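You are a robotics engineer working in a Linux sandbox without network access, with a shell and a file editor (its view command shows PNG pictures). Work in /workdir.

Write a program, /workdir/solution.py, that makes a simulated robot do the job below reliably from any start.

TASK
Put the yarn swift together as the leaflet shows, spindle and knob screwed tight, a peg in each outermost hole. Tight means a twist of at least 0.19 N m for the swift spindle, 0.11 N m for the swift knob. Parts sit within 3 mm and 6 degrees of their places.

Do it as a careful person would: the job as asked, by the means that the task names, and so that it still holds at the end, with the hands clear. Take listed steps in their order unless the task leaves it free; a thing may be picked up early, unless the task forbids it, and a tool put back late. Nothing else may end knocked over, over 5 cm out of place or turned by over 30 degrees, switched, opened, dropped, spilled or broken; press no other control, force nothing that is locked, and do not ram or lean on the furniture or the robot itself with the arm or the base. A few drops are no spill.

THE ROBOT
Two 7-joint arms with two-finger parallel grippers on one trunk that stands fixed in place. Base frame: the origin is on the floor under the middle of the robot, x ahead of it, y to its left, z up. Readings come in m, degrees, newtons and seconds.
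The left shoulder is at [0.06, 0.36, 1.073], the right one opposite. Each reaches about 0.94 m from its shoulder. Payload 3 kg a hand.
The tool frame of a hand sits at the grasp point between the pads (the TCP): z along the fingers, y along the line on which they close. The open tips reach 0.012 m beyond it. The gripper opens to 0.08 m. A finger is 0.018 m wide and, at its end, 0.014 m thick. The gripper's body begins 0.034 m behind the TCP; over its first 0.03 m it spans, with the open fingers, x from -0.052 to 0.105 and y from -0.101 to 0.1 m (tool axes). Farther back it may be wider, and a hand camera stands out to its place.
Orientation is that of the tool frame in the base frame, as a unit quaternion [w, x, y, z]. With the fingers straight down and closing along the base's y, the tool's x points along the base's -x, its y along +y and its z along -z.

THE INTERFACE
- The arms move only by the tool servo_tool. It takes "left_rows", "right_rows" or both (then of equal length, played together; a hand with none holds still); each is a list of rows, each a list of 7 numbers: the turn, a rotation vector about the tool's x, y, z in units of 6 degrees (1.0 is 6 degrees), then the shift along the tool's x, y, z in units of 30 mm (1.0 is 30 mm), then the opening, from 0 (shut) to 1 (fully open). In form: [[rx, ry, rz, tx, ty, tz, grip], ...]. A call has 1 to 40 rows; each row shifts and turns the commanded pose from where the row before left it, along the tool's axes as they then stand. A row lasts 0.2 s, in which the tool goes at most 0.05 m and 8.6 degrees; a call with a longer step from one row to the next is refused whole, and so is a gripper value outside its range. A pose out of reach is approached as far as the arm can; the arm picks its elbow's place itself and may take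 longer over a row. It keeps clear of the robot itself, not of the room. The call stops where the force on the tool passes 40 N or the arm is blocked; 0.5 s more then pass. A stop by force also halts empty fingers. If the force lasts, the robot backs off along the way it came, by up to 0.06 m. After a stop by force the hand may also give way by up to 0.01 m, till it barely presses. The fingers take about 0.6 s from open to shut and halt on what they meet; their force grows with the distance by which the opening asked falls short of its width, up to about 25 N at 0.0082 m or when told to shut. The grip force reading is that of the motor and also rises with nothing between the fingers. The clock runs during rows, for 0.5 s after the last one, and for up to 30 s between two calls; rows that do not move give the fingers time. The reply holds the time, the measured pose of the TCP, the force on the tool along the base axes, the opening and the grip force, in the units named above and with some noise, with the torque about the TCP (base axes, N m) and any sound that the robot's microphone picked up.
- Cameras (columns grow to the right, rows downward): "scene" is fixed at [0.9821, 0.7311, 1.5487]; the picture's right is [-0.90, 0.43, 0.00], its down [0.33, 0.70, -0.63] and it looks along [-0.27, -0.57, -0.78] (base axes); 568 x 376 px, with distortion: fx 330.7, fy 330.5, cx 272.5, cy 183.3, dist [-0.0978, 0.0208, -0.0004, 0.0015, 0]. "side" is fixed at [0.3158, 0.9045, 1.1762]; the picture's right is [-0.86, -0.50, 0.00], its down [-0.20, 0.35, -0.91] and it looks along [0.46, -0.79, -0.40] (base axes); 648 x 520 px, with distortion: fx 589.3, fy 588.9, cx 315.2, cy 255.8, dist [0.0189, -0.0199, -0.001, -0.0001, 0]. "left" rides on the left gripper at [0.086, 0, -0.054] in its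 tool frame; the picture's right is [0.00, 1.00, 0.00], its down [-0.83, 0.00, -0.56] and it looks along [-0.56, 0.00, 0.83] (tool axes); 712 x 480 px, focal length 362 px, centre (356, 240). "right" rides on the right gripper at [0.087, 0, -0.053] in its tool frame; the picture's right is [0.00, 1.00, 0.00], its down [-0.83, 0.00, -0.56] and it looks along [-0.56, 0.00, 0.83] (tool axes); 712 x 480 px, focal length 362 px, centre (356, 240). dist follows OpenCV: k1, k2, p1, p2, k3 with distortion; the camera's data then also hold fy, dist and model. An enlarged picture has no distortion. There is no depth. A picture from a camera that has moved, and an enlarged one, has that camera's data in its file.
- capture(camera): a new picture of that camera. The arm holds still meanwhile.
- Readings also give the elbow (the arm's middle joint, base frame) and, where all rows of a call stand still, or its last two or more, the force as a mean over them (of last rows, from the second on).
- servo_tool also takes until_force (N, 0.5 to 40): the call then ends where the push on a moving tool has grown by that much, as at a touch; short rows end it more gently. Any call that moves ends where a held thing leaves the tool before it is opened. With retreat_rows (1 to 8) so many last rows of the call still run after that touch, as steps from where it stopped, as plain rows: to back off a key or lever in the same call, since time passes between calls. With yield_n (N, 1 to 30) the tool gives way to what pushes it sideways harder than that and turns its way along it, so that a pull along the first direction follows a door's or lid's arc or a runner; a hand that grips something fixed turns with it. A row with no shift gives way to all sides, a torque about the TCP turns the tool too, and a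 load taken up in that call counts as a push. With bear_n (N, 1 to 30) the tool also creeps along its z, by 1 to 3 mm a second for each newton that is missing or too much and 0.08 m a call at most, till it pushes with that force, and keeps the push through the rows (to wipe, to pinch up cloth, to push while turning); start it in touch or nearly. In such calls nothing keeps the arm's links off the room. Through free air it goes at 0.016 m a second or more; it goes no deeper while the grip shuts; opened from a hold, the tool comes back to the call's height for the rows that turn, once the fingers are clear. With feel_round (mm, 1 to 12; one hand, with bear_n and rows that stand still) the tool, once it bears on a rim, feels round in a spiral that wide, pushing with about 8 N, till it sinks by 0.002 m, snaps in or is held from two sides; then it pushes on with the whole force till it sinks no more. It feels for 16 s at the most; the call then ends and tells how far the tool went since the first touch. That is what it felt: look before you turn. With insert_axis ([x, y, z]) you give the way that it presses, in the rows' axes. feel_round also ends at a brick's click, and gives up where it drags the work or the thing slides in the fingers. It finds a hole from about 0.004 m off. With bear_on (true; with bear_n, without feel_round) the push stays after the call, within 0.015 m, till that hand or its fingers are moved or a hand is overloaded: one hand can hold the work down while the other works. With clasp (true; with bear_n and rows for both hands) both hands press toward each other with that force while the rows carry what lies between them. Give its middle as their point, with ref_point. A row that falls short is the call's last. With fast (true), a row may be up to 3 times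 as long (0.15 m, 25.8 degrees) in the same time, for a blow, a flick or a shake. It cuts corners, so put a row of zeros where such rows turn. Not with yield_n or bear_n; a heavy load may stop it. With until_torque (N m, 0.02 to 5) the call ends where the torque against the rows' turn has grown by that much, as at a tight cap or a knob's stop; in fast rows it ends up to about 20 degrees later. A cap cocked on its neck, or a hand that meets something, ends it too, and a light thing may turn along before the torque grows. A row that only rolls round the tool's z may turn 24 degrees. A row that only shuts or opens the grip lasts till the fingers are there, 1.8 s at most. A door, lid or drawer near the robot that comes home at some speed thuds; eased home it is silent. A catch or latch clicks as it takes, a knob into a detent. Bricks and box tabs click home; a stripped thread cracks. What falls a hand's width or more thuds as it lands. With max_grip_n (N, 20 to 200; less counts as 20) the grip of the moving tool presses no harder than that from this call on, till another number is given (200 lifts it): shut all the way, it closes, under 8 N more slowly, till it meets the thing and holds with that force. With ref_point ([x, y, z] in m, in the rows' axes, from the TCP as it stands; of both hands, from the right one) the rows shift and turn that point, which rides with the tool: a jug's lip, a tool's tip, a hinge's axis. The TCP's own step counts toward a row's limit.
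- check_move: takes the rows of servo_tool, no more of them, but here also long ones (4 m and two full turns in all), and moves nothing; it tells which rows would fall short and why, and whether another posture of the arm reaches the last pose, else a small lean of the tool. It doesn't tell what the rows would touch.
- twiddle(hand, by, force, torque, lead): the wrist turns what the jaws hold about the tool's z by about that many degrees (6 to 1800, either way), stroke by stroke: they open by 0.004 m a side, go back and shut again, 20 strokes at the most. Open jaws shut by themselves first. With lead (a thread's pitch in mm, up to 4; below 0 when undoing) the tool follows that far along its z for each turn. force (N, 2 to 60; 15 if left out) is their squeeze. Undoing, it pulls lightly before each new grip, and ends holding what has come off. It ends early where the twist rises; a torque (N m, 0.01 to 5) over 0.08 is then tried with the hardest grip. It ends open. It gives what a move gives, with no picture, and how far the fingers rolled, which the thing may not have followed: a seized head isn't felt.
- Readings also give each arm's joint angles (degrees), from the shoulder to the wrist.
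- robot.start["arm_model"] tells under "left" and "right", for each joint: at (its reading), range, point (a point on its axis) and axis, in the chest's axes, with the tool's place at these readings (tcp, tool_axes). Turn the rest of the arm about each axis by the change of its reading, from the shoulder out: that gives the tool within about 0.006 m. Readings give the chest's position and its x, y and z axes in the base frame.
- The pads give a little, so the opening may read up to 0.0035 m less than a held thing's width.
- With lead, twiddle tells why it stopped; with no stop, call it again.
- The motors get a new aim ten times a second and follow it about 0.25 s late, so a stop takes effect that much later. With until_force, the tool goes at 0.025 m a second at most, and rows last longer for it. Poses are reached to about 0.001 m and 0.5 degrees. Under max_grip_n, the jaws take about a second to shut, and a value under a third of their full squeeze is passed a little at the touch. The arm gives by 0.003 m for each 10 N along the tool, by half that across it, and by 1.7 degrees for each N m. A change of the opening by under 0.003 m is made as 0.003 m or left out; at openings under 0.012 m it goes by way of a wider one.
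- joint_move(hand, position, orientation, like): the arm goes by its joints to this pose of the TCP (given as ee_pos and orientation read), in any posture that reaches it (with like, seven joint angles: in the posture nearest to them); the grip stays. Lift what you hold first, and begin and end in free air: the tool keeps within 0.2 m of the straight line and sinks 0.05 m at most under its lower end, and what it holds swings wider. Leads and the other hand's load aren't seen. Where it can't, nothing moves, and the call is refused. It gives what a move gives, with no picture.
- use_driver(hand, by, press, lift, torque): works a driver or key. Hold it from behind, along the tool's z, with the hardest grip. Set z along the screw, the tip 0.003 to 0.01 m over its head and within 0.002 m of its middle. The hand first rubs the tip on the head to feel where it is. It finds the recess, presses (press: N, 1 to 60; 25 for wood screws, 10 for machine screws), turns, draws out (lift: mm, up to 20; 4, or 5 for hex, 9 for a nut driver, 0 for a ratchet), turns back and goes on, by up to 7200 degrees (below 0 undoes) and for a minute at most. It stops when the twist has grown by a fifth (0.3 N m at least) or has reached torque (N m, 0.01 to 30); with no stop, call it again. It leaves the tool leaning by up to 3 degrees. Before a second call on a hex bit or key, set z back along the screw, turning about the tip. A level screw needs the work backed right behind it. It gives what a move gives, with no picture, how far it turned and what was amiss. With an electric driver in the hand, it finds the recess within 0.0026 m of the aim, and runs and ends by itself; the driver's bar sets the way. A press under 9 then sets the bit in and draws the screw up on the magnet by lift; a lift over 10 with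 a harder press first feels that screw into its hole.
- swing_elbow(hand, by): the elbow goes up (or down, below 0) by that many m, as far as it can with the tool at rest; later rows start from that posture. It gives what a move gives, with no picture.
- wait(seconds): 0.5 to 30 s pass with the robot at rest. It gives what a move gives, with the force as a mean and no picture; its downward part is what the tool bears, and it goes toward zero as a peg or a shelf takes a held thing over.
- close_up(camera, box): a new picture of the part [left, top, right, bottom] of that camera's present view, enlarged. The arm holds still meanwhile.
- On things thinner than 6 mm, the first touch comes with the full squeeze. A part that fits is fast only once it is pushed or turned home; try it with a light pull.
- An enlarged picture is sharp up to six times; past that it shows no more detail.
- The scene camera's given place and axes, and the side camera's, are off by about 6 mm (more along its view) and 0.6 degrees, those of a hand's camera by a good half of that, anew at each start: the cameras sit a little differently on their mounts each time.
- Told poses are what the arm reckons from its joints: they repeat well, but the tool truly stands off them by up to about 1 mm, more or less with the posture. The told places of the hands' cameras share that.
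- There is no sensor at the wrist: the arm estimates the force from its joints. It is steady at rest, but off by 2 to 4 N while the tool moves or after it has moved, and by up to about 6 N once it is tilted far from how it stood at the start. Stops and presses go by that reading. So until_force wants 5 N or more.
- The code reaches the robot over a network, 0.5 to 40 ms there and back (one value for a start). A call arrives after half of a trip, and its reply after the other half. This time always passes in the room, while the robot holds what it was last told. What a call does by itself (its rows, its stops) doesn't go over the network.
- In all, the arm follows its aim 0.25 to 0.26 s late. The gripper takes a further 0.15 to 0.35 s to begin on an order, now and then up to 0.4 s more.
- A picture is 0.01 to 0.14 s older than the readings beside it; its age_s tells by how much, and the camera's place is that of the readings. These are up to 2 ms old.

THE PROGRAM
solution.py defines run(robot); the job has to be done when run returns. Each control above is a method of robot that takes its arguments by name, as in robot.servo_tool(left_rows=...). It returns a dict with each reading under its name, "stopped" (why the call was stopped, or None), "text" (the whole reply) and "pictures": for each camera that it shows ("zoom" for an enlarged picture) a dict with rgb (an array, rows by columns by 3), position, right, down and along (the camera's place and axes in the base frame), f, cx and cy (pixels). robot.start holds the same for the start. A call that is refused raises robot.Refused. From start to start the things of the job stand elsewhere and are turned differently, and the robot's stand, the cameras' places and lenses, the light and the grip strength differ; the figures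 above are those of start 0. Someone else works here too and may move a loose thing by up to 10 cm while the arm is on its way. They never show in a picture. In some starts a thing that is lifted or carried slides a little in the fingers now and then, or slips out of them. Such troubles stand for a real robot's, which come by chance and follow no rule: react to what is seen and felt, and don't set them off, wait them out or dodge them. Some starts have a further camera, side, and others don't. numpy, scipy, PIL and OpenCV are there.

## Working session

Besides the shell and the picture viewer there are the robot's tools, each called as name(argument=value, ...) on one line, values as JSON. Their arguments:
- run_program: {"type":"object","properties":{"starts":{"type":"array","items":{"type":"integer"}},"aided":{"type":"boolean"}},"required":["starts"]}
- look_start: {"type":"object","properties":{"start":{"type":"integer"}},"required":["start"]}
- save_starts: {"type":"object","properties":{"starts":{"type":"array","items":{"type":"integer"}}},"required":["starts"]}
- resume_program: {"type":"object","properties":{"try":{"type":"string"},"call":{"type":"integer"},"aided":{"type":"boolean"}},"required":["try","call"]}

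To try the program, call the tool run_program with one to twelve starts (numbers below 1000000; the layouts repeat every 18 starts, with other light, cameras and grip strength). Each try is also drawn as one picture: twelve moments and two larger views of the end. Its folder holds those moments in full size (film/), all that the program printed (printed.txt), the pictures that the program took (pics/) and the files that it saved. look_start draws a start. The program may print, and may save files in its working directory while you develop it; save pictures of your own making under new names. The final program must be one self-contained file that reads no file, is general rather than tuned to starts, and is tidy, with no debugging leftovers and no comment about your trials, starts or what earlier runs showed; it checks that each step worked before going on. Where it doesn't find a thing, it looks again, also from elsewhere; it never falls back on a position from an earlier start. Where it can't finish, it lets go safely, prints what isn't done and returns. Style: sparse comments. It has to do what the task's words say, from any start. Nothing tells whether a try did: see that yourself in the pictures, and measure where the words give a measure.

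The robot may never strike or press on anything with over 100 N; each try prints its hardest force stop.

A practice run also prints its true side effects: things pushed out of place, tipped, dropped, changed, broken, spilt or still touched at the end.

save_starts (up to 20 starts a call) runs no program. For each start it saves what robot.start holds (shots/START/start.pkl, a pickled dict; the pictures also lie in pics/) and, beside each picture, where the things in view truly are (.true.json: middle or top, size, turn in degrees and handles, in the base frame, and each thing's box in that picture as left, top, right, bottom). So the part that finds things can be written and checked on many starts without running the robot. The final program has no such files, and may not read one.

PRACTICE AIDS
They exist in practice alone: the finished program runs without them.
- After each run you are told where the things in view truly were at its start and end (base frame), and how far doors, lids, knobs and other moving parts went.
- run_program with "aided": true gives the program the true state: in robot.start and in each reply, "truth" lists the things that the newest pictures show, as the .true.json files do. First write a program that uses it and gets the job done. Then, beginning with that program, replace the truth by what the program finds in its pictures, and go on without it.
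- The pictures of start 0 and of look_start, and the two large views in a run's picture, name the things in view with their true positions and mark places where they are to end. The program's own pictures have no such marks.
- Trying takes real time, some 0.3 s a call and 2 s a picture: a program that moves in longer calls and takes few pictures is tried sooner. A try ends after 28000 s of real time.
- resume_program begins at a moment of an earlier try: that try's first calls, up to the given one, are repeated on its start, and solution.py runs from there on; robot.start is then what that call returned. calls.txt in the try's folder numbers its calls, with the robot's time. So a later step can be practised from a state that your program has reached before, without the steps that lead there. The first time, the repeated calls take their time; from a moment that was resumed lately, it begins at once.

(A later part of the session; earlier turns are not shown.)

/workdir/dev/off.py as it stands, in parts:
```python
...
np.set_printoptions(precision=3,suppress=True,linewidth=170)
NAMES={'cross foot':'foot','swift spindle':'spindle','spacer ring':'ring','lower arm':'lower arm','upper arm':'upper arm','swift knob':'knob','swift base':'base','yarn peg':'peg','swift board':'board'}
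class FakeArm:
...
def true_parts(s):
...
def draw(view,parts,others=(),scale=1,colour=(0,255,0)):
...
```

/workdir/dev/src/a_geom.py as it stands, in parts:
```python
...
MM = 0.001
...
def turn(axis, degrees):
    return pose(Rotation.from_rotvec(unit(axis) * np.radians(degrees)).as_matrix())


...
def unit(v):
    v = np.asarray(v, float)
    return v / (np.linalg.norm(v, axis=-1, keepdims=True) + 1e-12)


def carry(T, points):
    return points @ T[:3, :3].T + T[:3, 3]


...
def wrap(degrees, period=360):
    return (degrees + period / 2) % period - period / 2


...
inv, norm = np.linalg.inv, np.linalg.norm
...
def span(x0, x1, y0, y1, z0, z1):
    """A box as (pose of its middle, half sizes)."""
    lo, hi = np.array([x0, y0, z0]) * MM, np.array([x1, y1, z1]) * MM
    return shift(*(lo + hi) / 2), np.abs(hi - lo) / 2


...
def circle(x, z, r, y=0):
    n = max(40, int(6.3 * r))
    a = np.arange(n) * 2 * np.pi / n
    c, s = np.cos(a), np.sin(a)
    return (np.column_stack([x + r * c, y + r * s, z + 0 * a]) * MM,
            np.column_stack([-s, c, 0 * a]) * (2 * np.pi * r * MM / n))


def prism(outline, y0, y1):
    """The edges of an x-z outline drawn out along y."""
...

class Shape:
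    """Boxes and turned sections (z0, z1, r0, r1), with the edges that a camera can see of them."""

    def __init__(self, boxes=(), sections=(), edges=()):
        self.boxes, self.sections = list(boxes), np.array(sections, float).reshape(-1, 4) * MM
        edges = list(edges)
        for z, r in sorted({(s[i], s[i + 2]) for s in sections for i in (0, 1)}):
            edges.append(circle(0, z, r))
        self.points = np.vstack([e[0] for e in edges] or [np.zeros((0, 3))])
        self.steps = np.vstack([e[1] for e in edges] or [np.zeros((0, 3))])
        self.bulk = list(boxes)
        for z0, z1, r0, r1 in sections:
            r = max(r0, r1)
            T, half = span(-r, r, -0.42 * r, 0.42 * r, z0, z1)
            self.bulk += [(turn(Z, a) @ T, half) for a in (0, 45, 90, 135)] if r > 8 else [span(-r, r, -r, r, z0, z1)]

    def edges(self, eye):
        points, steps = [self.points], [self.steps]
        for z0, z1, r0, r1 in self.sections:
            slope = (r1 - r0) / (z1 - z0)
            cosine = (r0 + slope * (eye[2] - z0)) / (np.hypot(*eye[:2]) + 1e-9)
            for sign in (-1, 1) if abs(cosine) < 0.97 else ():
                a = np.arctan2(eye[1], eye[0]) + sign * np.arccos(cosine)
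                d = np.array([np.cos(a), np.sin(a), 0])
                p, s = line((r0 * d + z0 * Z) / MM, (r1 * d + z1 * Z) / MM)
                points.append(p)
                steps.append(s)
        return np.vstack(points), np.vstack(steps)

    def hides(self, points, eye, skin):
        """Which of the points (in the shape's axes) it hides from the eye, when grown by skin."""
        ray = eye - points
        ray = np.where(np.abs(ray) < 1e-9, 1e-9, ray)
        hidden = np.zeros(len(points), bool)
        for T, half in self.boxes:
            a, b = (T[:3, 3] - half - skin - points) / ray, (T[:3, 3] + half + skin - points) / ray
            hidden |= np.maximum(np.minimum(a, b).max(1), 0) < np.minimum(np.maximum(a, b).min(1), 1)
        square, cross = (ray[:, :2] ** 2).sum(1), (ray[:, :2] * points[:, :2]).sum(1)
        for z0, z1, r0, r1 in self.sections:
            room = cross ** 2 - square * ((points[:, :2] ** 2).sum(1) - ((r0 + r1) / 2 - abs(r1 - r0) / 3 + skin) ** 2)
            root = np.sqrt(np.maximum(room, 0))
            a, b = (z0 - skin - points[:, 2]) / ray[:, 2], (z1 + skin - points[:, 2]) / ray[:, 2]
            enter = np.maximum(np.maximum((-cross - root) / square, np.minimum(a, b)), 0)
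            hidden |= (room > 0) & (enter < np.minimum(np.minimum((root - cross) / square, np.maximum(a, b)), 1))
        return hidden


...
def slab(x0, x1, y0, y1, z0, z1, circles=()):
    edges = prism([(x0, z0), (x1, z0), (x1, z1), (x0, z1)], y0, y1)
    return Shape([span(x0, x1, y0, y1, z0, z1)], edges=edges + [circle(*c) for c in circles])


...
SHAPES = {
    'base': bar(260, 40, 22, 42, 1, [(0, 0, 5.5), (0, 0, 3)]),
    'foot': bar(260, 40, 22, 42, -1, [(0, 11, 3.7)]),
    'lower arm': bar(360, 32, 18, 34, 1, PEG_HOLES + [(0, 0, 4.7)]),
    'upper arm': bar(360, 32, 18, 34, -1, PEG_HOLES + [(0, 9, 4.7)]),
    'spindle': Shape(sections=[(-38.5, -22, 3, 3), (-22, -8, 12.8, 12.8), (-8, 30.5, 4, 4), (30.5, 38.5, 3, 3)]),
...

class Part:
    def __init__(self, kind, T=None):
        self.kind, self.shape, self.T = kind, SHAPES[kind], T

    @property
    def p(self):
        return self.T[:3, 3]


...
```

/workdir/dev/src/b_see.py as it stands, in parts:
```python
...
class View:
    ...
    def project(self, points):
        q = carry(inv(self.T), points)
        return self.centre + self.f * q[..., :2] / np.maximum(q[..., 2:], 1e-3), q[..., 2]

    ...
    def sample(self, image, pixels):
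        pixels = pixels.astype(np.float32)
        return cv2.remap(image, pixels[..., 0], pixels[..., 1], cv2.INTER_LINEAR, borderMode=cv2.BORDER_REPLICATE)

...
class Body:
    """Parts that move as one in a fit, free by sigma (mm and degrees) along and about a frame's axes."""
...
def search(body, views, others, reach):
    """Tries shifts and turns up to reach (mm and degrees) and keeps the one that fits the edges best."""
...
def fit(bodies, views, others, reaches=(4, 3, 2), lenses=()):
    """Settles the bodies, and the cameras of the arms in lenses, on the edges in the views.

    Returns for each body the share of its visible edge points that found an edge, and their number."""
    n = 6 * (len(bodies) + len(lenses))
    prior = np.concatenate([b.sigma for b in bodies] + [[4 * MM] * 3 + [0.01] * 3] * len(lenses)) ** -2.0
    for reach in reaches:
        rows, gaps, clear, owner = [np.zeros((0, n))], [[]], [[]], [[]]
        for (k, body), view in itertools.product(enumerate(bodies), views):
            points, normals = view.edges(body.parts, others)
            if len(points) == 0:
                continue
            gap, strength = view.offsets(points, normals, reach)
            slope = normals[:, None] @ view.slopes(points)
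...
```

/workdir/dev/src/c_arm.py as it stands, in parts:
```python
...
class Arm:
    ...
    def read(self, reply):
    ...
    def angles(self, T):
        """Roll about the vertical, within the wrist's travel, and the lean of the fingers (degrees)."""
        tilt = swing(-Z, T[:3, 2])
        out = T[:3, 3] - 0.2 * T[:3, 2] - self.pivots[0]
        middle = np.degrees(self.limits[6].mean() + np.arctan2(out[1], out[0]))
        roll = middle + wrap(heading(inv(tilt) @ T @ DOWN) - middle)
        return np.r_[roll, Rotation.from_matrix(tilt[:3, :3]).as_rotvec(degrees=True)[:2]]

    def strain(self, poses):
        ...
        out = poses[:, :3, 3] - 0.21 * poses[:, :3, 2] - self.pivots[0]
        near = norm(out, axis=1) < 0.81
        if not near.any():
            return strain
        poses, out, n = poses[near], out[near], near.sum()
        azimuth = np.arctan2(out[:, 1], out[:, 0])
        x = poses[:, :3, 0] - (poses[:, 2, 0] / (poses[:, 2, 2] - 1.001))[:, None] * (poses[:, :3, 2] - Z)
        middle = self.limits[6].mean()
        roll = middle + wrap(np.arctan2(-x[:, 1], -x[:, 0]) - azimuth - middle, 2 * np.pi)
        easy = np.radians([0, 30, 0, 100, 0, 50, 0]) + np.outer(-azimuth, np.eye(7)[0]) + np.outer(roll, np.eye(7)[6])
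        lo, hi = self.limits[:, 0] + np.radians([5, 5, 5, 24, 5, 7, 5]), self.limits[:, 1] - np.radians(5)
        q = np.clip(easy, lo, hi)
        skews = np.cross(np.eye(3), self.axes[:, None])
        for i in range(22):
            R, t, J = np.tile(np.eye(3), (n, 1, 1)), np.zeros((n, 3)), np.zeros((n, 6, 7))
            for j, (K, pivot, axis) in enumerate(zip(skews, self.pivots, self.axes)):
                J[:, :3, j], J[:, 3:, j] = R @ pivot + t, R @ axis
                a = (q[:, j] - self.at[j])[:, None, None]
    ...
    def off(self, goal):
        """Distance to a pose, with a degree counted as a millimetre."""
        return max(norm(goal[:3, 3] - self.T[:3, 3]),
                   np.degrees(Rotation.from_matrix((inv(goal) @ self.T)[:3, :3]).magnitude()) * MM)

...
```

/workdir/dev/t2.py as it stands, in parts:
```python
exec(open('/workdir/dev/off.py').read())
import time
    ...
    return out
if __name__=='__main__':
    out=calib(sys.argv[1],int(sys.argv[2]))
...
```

View /workdir/view/s.png

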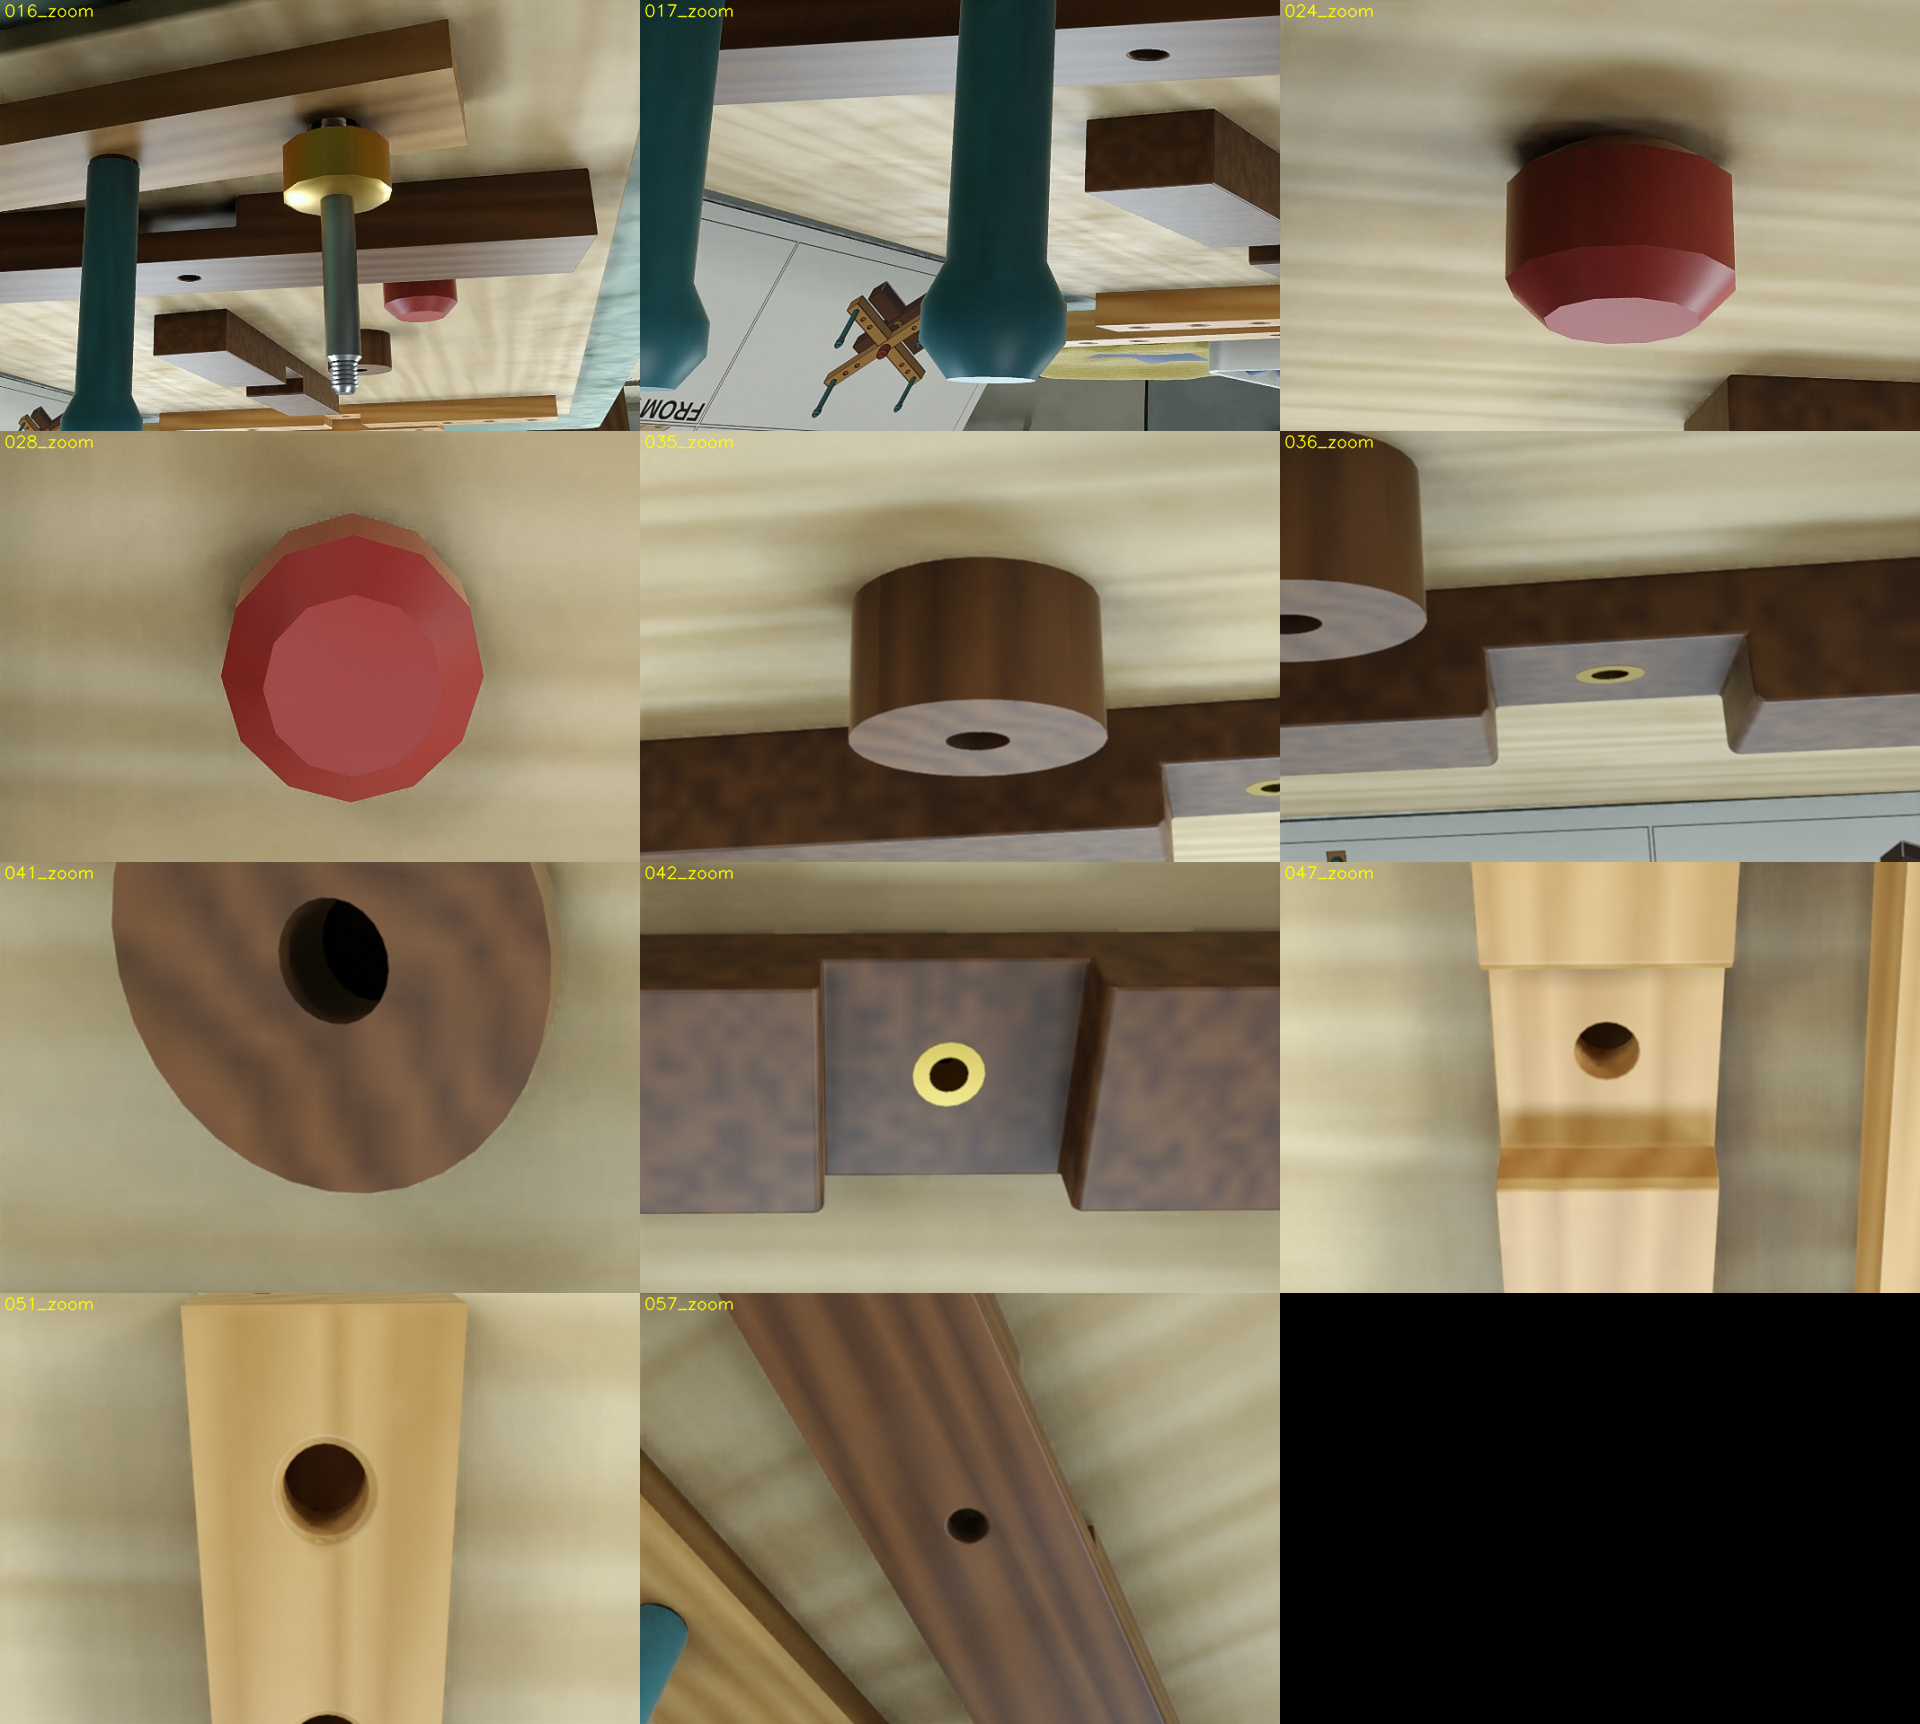

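```bash
cd /workdir; python3 - <<'E'
import pickle
s=pickle.load(open('shots/3/start.pkl','rb')); print(s['arm_model']['right'])
E
cat > dev/t3.py <<'E'
exec(open('/workdir/dev/off.py').read())
SHAPES['rack']=slab(-150,150,-20,20,0,12)
log=pickle.load(open('runs/022_start16/log.pkl','rb'))
V=[]
for tag,sd,T,op,pic in log:
    if not tag.endswith('z'):
        a=FakeArm(sd)
    a.T=T; a.opening=op; v=View(pic,a); v.tag=tag; V.append(v)
    if not tag.endswith('z'):
        parts=true_parts(16); g=[p for p in parts if p.kind in('base','foot','lower arm','upper arm','board','rack')]
        B=[Body([p],[0.3,0.3,0,0,0,0.3]) for p in g]
        for k in range(2): c=fit(B,[v],parts,(14,10,7,5,4,3,2,2) if k==0 else(3,2),[a])
        print(tag,a.lens[:3,3]*1000,Rotation.from_matrix(a.lens[:3,:3]).as_rotvec(degrees=True),np.array(c)[:,0])
        v.parts=parts
def rect(v,O,ex,ey,xr,yr,k=14):
    xs=np.arange(xr[0]*k,xr[1]*k)/k; ys=np.arange(yr[1]*k,yr[0]*k,-1)/k
    P=np.array(O)+MM*(xs[None,:,None]*ex+ys[:,None,None]*ey)
    px=v.project(P.reshape(-1,3))[0].reshape(len(ys),len(xs),2)
    im=np.ascontiguousarray((255*(np.clip(v.sample(v.rgb,px),0,255)/255)**0.7)[...,::-1].astype(np.uint8))
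    for x in range(xr[0],xr[1]):
        for y in range(yr[0]+1,yr[1]+1):
            if x%5==0 or y%5==0: cv2.circle(im,((x-xr[0])*k,(yr[1]-y)*k),2 if x%5==0 and y%5==0 else 1,(0,255,0),-1)
    for y in range(yr[0],yr[1]):
        if y%5==0: cv2.putText(im,str(y),(2,(yr[1]-y)*k-3),0,0.45,(255,255,255),1,cv2.LINE_AA)
    for x in range(xr[0],xr[1]):
        if x%5==0: cv2.putText(im,str(x),((x-xr[0])*k+2,12),0,0.45,(255,255,255),1,cv2.LINE_AA)
    return im
def sidev(v,O,xr,yr):
    d=np.array(O)-v.T[:3,3]; ex=unit(np.cross(d,Z)); return rect(v,O,ex,Z,xr,yr)
def pad(im,h): return np.vstack([im,np.zeros((h-len(im),im.shape[1],3),np.uint8)])
if __name__=='__main__':
    Zs=[v for v in V if v.tag.endswith('z')]
    a=sidev(Zs[0],(0.635,-0.162,0.7675),(-17,17),(-32,43))
    b=np.vstack([sidev(Zs[1],(0.695,-0.162,0.774),(-20,20),(20,50)),sidev(Zs[2],(0.635,-0.002,0.74),(-20,20),(-18,18))])
    c=np.vstack([rect(Zs[7],(0.755,0.168,0.751),Y,X,(-27,27),(-8,8)),rect(Zs[7],(0.755,0.168,0.740),Y,X,(-27,27),(-8,8)),rect(Zs[8],(0.755,0.418,0.747),X,Y,(-27,27),(-6,6)),rect(Zs[8],(0.755,0.418,0.738),X,Y,(-27,27),(-7,7)),rect(Zs[9],(0.595,0.418,0.747),X,Y,(-27,27),(-9,9))])
    h=max(map(len,(a,b,c))); cv2.imwrite('view/s.png',np.hstack([pad(i,h) for i in(a,b,c)]))
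E
python3 dev/t3.py
```

```text
{'at': [10.37, -5.88, 5.41, 133.72, 0.7, 52.12, 15.34], 'range': [[-164.0, 164.0], [-99.0, 99.0], [-164.0, 164.0], [6.0, 174.0], [-164.0, 164.0], [-33.0, 179.0], [-209.0, 119.0]], 'point': [[0.06, -0.36, 0.0], [0.06, -0.36, 0.0], [0.0282, -0.3658, 0.3143], [0.1071, -0.3435, 0.3227], [0.4481, -0.249, 0.1522], [0.4481, -0.249, 0.1522], [0.533, -0.2257, 0.0452]], 'axis': [[0.0, 0.0, 1.0], [-0.18, 0.9837, 0.0], [-0.1007, -0.0184, 0.9947], [-0.2715, 0.9624, -0.0097], [0.7614, 0.2086, -0.6138], [-0.2643, 0.9644, -0.0001], [0.0002, 0.0, -1.0]], 'slides': [False, False, False, False, False, False, False], 'tcp': [0.533, -0.2257, -0.0548], 'tool_axes': [[-1.0, 0.0002, -0.0002], [0.0002, 1.0, 0.0], [0.0002, 0.0, -1.0]]}
a [-4.277 -1.793 -1.264] [ 0.018 -0.09  -0.018] [0.978 0.983 0.919 0.965 0.901 0.   ]
b [-2.468 -3.859 -1.331] [-0.124 -0.173  0.02 ] [0.864 0.    0.919 0.979 0.901 0.   ]
spindle [-3.436 -2.181  0.019] [-0.066 -0.156  0.022] [0.96  0.912 0.956 0.758 0.939 0.941]
knob [-2.05  -1.831  0.439] [-0.044 -0.233  0.115] [0.978 0.84  0.973 0.773 0.977 0.836]
knobtop [-3.093 -2.377 -0.462] [-0.122 -0.078 -0.031] [0.95  0.    0.972 0.976 0.948 0.   ]
ring [-4.933 -2.422  2.902] [0.025 0.705 0.499] [0.675 0.393 0.898 0.532 0.912 0.371]
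ringtop [-0.169 -0.896  7.062] [ 0.013 -0.106  0.434] [0.    0.98  0.89  0.971 0.    0.   ]
lower [-0.688 -0.532  7.971] [0.013 0.13  0.39 ] [0.    0.852 0.646 0.967 0.    0.818]
lowerend [-0.559 -1.248  7.842] [-0.118  0.077  0.433] [0.    0.832 0.975 0.961 0.    0.84 ]
foot [-0.527 -0.734  7.403] [0.003 0.137 0.359] [0.856 0.    0.963 0.954 0.914 0.   ]
```

View /workdir/view/s.png

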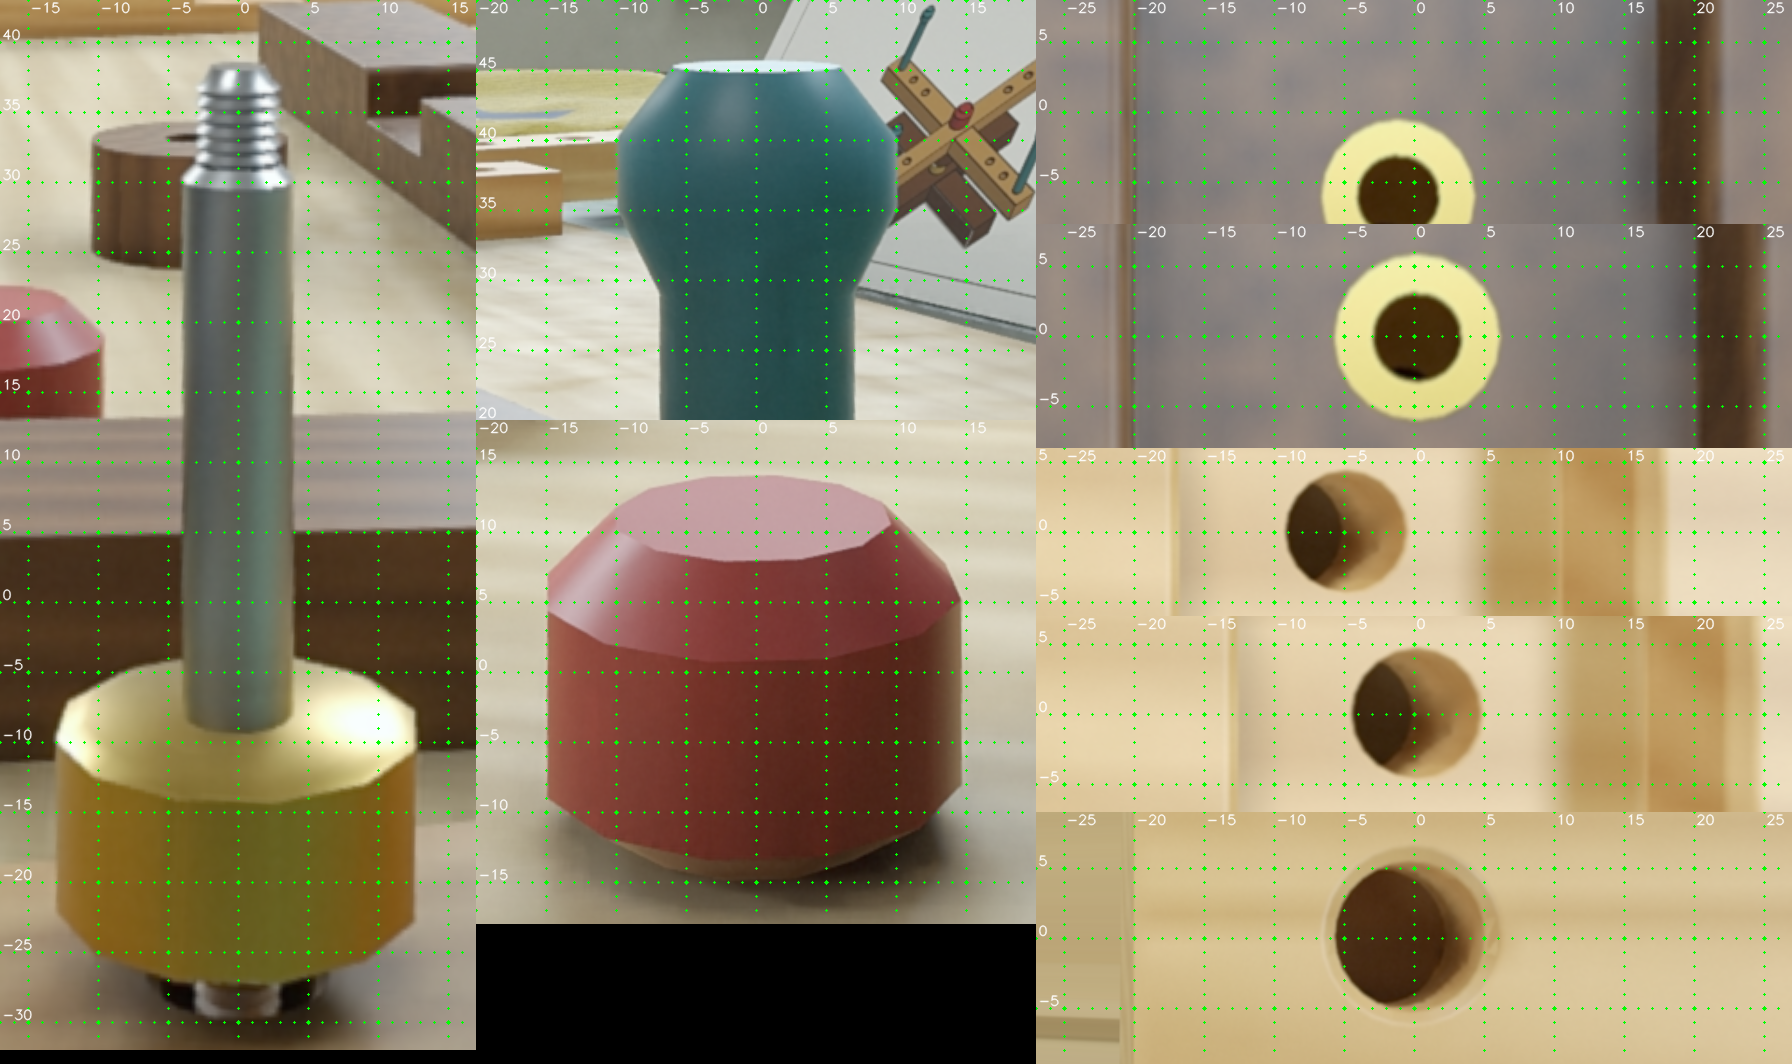

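```bash
cd /workdir; python3 - <<'E'
import re
s=open('dev/src/a_geom.py').read()
i=s.index('class Shape:'); j=s.index('class Part:')
new='''class Shape:
    """Boxes and a turned profile, with the edges that a camera can see of them.

    The profile runs upward as (radius, height, sides); sunk lowers what hides, so that bevels stay in view."""

    def __init__(self, boxes=(), edges=(), profile=(), creases=True, sunk=0):
        self.profile, self.creases, self.sunk = np.array(profile, float).reshape(-1, 3) * [MM, MM, 1], creases, sunk * MM
        self.boxes, self.bulk = list(boxes), list(boxes)
        self.points, self.steps = (np.vstack([e[i] for e in edges] + [np.zeros((0, 3))]) for i in (0, 1))
        for (r0, z0, _), (r1, z1, _) in zip(profile, profile[1:]):
            r = max(r0, r1)
            if z1 - z0 > 2.5 and r > 11:
                T, half = span(-r, r, -0.42 * r, 0.42 * r, z0, z1)
                self.bulk += [(turn(Z, a) @ T, half) for a in (0, 45, 90, 135)]
            elif z1 - z0 > 2.5:
                self.bulk.append(span(-r, r, -r, r, z0, z1))
        signs = np.array(list(itertools.product((-1, 1), repeat=3)))
        self.corners = np.vstack([carry(T, signs * half) for T, half in self.bulk])
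        if len(profile):
            a = np.arange(0, 2 * np.pi, np.pi / 6)
            self.corners = np.vstack([np.column_stack([r * np.cos(a), r * np.sin(a), z + 0 * a]) for r, z, _ in self.profile])

    def edges(self, eye):
        if len(self.profile) == 0:
            return self.points, self.steps
        r, z, sides = self.profile.T[..., None]
        a = np.arange(48) * np.pi / 24
        r = r * np.cos(np.pi / sides) / np.cos((a + np.pi / sides) % (2 * np.pi / sides) - np.pi / sides)
        mesh = np.stack([r * np.cos(a), r * np.sin(a), z + 0 * a], -1)
        ahead = np.roll(mesh, -1, 1)
        normals = np.cross(ahead[:-1] - mesh[1:], ahead[1:] - mesh[:-1])
        facing = (normals * (eye - mesh[:-1])).sum(-1) > 0
        rim = facing[:-1] | facing[1:] if self.creases else facing[:-1] ^ facing[1:]
        limb = (facing ^ np.roll(facing, 1, 1)) & (np.diff(z, axis=0) > 0)
        start, end = np.vstack([mesh[1:-1][rim], mesh[:-1][limb]]), np.vstack([ahead[1:-1][rim], mesh[1:][limb]])
        count = np.ceil(norm(end - start, axis=1) / (0.6 * MM)).astype(int)
        steps = np.repeat((end - start) / count[:, None], count, 0)
        place = np.arange(count.sum()) - np.repeat(np.cumsum(count) - count, count) + 0.5
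        return np.vstack([self.points, np.repeat(start, count, 0) + steps * place[:, None]]), np.vstack([self.steps, steps])

    def hides(self, points, eye, skin):
        """Which of the points (in the shape's axes) it hides from the eye, when grown by skin."""
        ray = eye - points
        ray = np.where(np.abs(ray) < 1e-9, 1e-9, ray)
        hidden = np.zeros(len(points), bool)
        for T, half in self.boxes:
            lo, hi = T[:3, 3] - half - skin, T[:3, 3] + half + skin - self.sunk * Z
            a, b = (lo - points) / ray, (hi - points) / ray
            hidden |= np.maximum(np.minimum(a, b).max(1), 0) < np.minimum(np.maximum(a, b).min(1), 1)
        square, cross = (ray[:, :2] ** 2).sum(1), (ray[:, :2] * points[:, :2]).sum(1)
        for (r0, z0, sides), (r1, z1, _) in zip(self.profile, self.profile[1:]):
            if z1 - z0 > 2 * MM:
                r = min(r0, r1) * np.cos(np.pi / sides) + skin
                room = cross ** 2 - square * ((points[:, :2] ** 2).sum(1) - r ** 2)
                root = np.sqrt(np.maximum(room, 0))
                a, b = (z0 - skin - points[:, 2]) / ray[:, 2], (z1 + skin - points[:, 2]) / ray[:, 2]
                enter = np.maximum(np.maximum((-cross - root) / square, np.minimum(a, b)), 0)
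                hidden |= (room > 0) & (enter < np.minimum(np.minimum((root - cross) / square, np.maximum(a, b)), 1))
        return hidden


def bar(length, width, height, up, circles, sunk=0):
    """A bar with a halving notch in its middle, opening up (1) or down (-1)."""
    l, w, h, n = length / 2, width / 2, up * height / 2, width / 2 + 0.4
    outline = [(-l, -h), (l, -h), (l, h), (n + 1.1, h), (n, 0), (-n, 0), (-n - 1.1, h), (-l, h)]
    boxes = [span(-l, l, -w, w, -h, 0), span(-l, -n - 1, -w, w, -h, h), span(n + 1, l, -w, w, -h, h)]
    return Shape(boxes, prism(outline, -w, w) + [circle(*c) for c in circles], sunk=sunk)


def slab(length, width, z0, z1):
    l, w = length / 2, width / 2
    return Shape([span(-l, l, -w, w, z0, z1)], prism([(-l, z0), (l, z0), (l, z1), (-l, z1)], -w, w))


def turned(*points, faceted=(), **options):
    """A turned shape from (radius, height) pairs; those radii that are in faceted have twelve sides."""
    points = [(0, points[0][1]), *points, (0, points[-1][1])]
    return Shape(profile=[(r, z, 12 if r in faceted else 48) for r, z in points], **options)


PEG_HOLES = [(s * x, z, r) for s in (-1, 1) for x in (90, 125, 160) for z, r in ((9, 6.3), (7.8, 5.1))]
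SHAPES = {
    'base': bar(260, 40, 22, 1, [(0, 0, 5.9), (0, 0, 3.1)]),
    'foot': bar(260, 40, 22, -1, [(0, 11, 3.7)]),
    'lower arm': bar(360, 32, 18, 1, PEG_HOLES + [(0, 0, 4.5)], 1.2),
    'upper arm': bar(360, 32, 18, -1, PEG_HOLES + [(0, 9, 4.5)], 1.2),
    'spindle': turned((2, -38.3), (2.9, -37), (2.9, -22.3), (13, -22.3), (13, -8.8), (4, -8.3), (4, 30), (2.9, 31),
                      (2.9, 36.6), (2, 38.3), faceted=(13,)),
    'ring': turned((18, -10), (18, 10), edges=[circle(0, z, 4.5) for z in (-10, 10)]),
    'knob': turned((12, -11), (15, -8), (15, 5.5), (10, 11), faceted=(10, 12, 15)),
    'peg': turned((3.5, -45), (4.8, -43), (4.8, -33), (7, -33), (7, 29), (10, 35), (10, 40), (6, 45), creases=False),
    'board': slab(390, 740, -9, 0),
    'rack': slab(300, 40, 0, 12),
}


'''
open('dev/src/a_geom.py','w').write(s[:i]+new+s[j:])
s=open('dev/src/c_arm.py').read()
s=s.replace("""        middle = np.degrees(self.limits[6].mean() + np.arctan2(out[1], out[0]))""","""        middle = np.degrees(self.sign * self.limits[6].mean() + np.arctan2(out[1], out[0]))""")
s=s.replace("""        roll = middle + wrap(np.arctan2(-x[:, 1], -x[:, 0]) - azimuth - middle, 2 * np.pi)
        easy = np.radians([0, 30, 0, 100, 0, 50, 0]) + np.outer(-azimuth, np.eye(7)[0]) + np.outer(roll, np.eye(7)[6])""","""        easy = np.tile(np.radians([0.0, 30, 0, 100, 0, 50, 0]), (n, 1))
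        easy[:, 0] = -self.sign * azimuth
        easy[:, 6] = middle + wrap(self.sign * (np.arctan2(-x[:, 1], -x[:, 0]) - azimuth) - middle, 2 * np.pi)""")
open('dev/src/c_arm.py','w').write(s)
s=open('dev/src/b_see.py').read()
s=s.replace("[[4 * MM] * 3 + [0.01] * 3]","[[4 * MM, 4 * MM, 7 * MM] + [0.01] * 3]")
open('dev/src/b_see.py','w').write(s)
E
sed -i "/^SHAPES\['rack'\]/d" dev/t3.py
cat > dev/t4.py <<'E'
__name__='x'
exec(open('/workdir/dev/t3.py').read())
Zs=[v for v in V if v.tag.endswith('z')]
ims=[]
for i,kind,k in((0,'spindle',0),(1,'peg',0),(2,'knob',0),(3,'knob',0),(4,'ring',0),(8,'lower arm',0),(9,'lower arm',0),(10,'foot',0)):
    v=Zs[i]; p=[q for q in v.parts if q.kind==kind][k]
    b=Body([p],[2,2,2,0.1,0.1,30 if kind in('spindle','knob') else 0.1]); search(b,[v],v.parts,[1,1,1,0,0,15 if kind in('spindle','knob') else 0]); c=fit([b],[v],v.parts,(6,4,3,2))
    print(kind,b.xi[:3]*1000,np.degrees(b.xi[5]),c)
    ims.append(draw(v,[p],v.parts,scale=0.9))
r=rect(Zs[10],p.p+0.011*Z,X,Y,(-20,20),(-12,12),16); ims.append(cv2.resize(r,ims[0].shape[1::-1]))
cv2.imwrite('view/s.png',np.vstack([np.hstack(ims[i:i+3]) for i in(0,3,6)]))
E
python3 dev/t4.py | tail -8
```

```text
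spindle [-3.461 -2.195  0.013] [-0.07  -0.153  0.024] [0.962 0.91  0.942 0.759 0.936 0.929]
knob [-2.085 -1.845  0.441] [-0.048 -0.226  0.116] [0.978 0.855 0.974 0.762 0.976 0.841]
knobtop [-3.037 -2.445 -0.316] [-0.14  -0.107 -0.022] [0.949 0.    0.978 0.976 0.95  0.   ]
ring [-2.721 -2.292  2.311] [0.071 0.58  0.457] [0.791 0.407 0.863 0.573 0.887 0.44 ]
ringtop [-0.578 -0.8    6.947] [ 0.037 -0.056  0.429] [0.    0.941 0.964 0.971 0.    0.   ]
lower [-0.537 -0.922  8.436] [-0.053  0.166  0.396] [0.    0.881 0.895 0.969 0.    0.842]
lowerend [-0.513 -1.289  7.921] [-0.111  0.067  0.41 ] [0.    0.82  0.975 0.961 0.    0.836]
foot [-0.526 -0.731  7.405] [0.003 0.137 0.36 ] [0.856 0.    0.963 0.954 0.914 0.   ]Traceback (most recent call last):
  File "/workdir/dev/t4.py", line 6, in <module>
    v=Zs[i]; p=[q for q in v.parts if q.kind==kind][k]
                           ^^^^^^^
AttributeError: 'View' object has no attribute 'parts'
```

View /workdir/view/s.png

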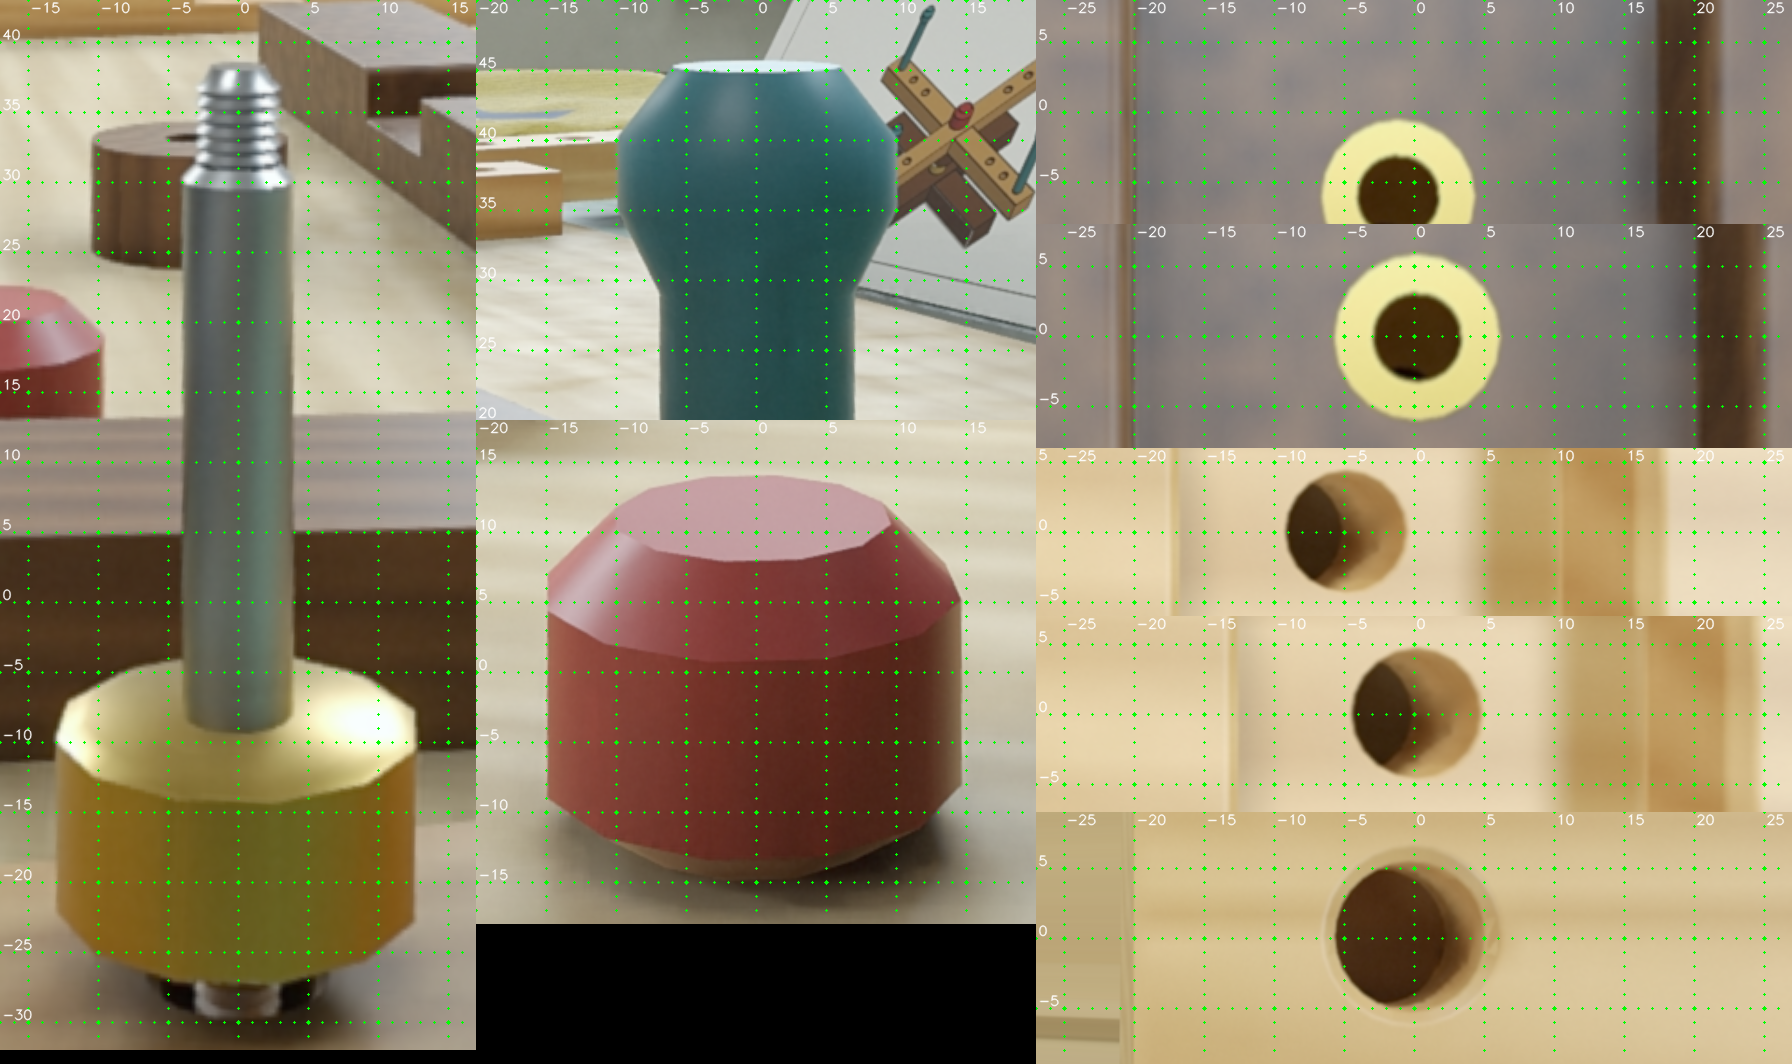

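```bash
cd /workdir; sed -i 's/^        v.parts=parts/    v.parts=parts/' dev/t3.py; rm view/s.png; python3 dev/t4.py | tail -8
```

```text
spindle [-0.2   -0.796  0.86 ] 14.501319226906716 [(np.float64(0.832404353360335), 375)]
peg [0.212 0.272 0.276] -0.0006304935576540994 [(np.float64(0.9832483233334209), 227)]
knob [ 1.477  0.287 -0.27 ] 1.8803828675532035 [(np.float64(0.4851773623848955), 375)]
knob [-0.27   0.004  0.929] -14.939379705994828 [(np.float64(0.8367757806443828), 421)]
ring [-6.161  0.988  1.608] 0.00022568694716200923 [(np.float64(0.9724987483564923), 353)]
lower arm [ 0.069  0.001 -0.382] 0.009125548659883975 [(np.float64(0.7795806692505104), 283)]
lower arm [-0.039 -0.013 -0.356] -0.009991994261216485 [(np.float64(0.6931970891343998), 239)]
foot [ 0.236 -0.344 -0.735] -0.04298209815871486 [(np.float64(0.8441511312730952), 306)]
```

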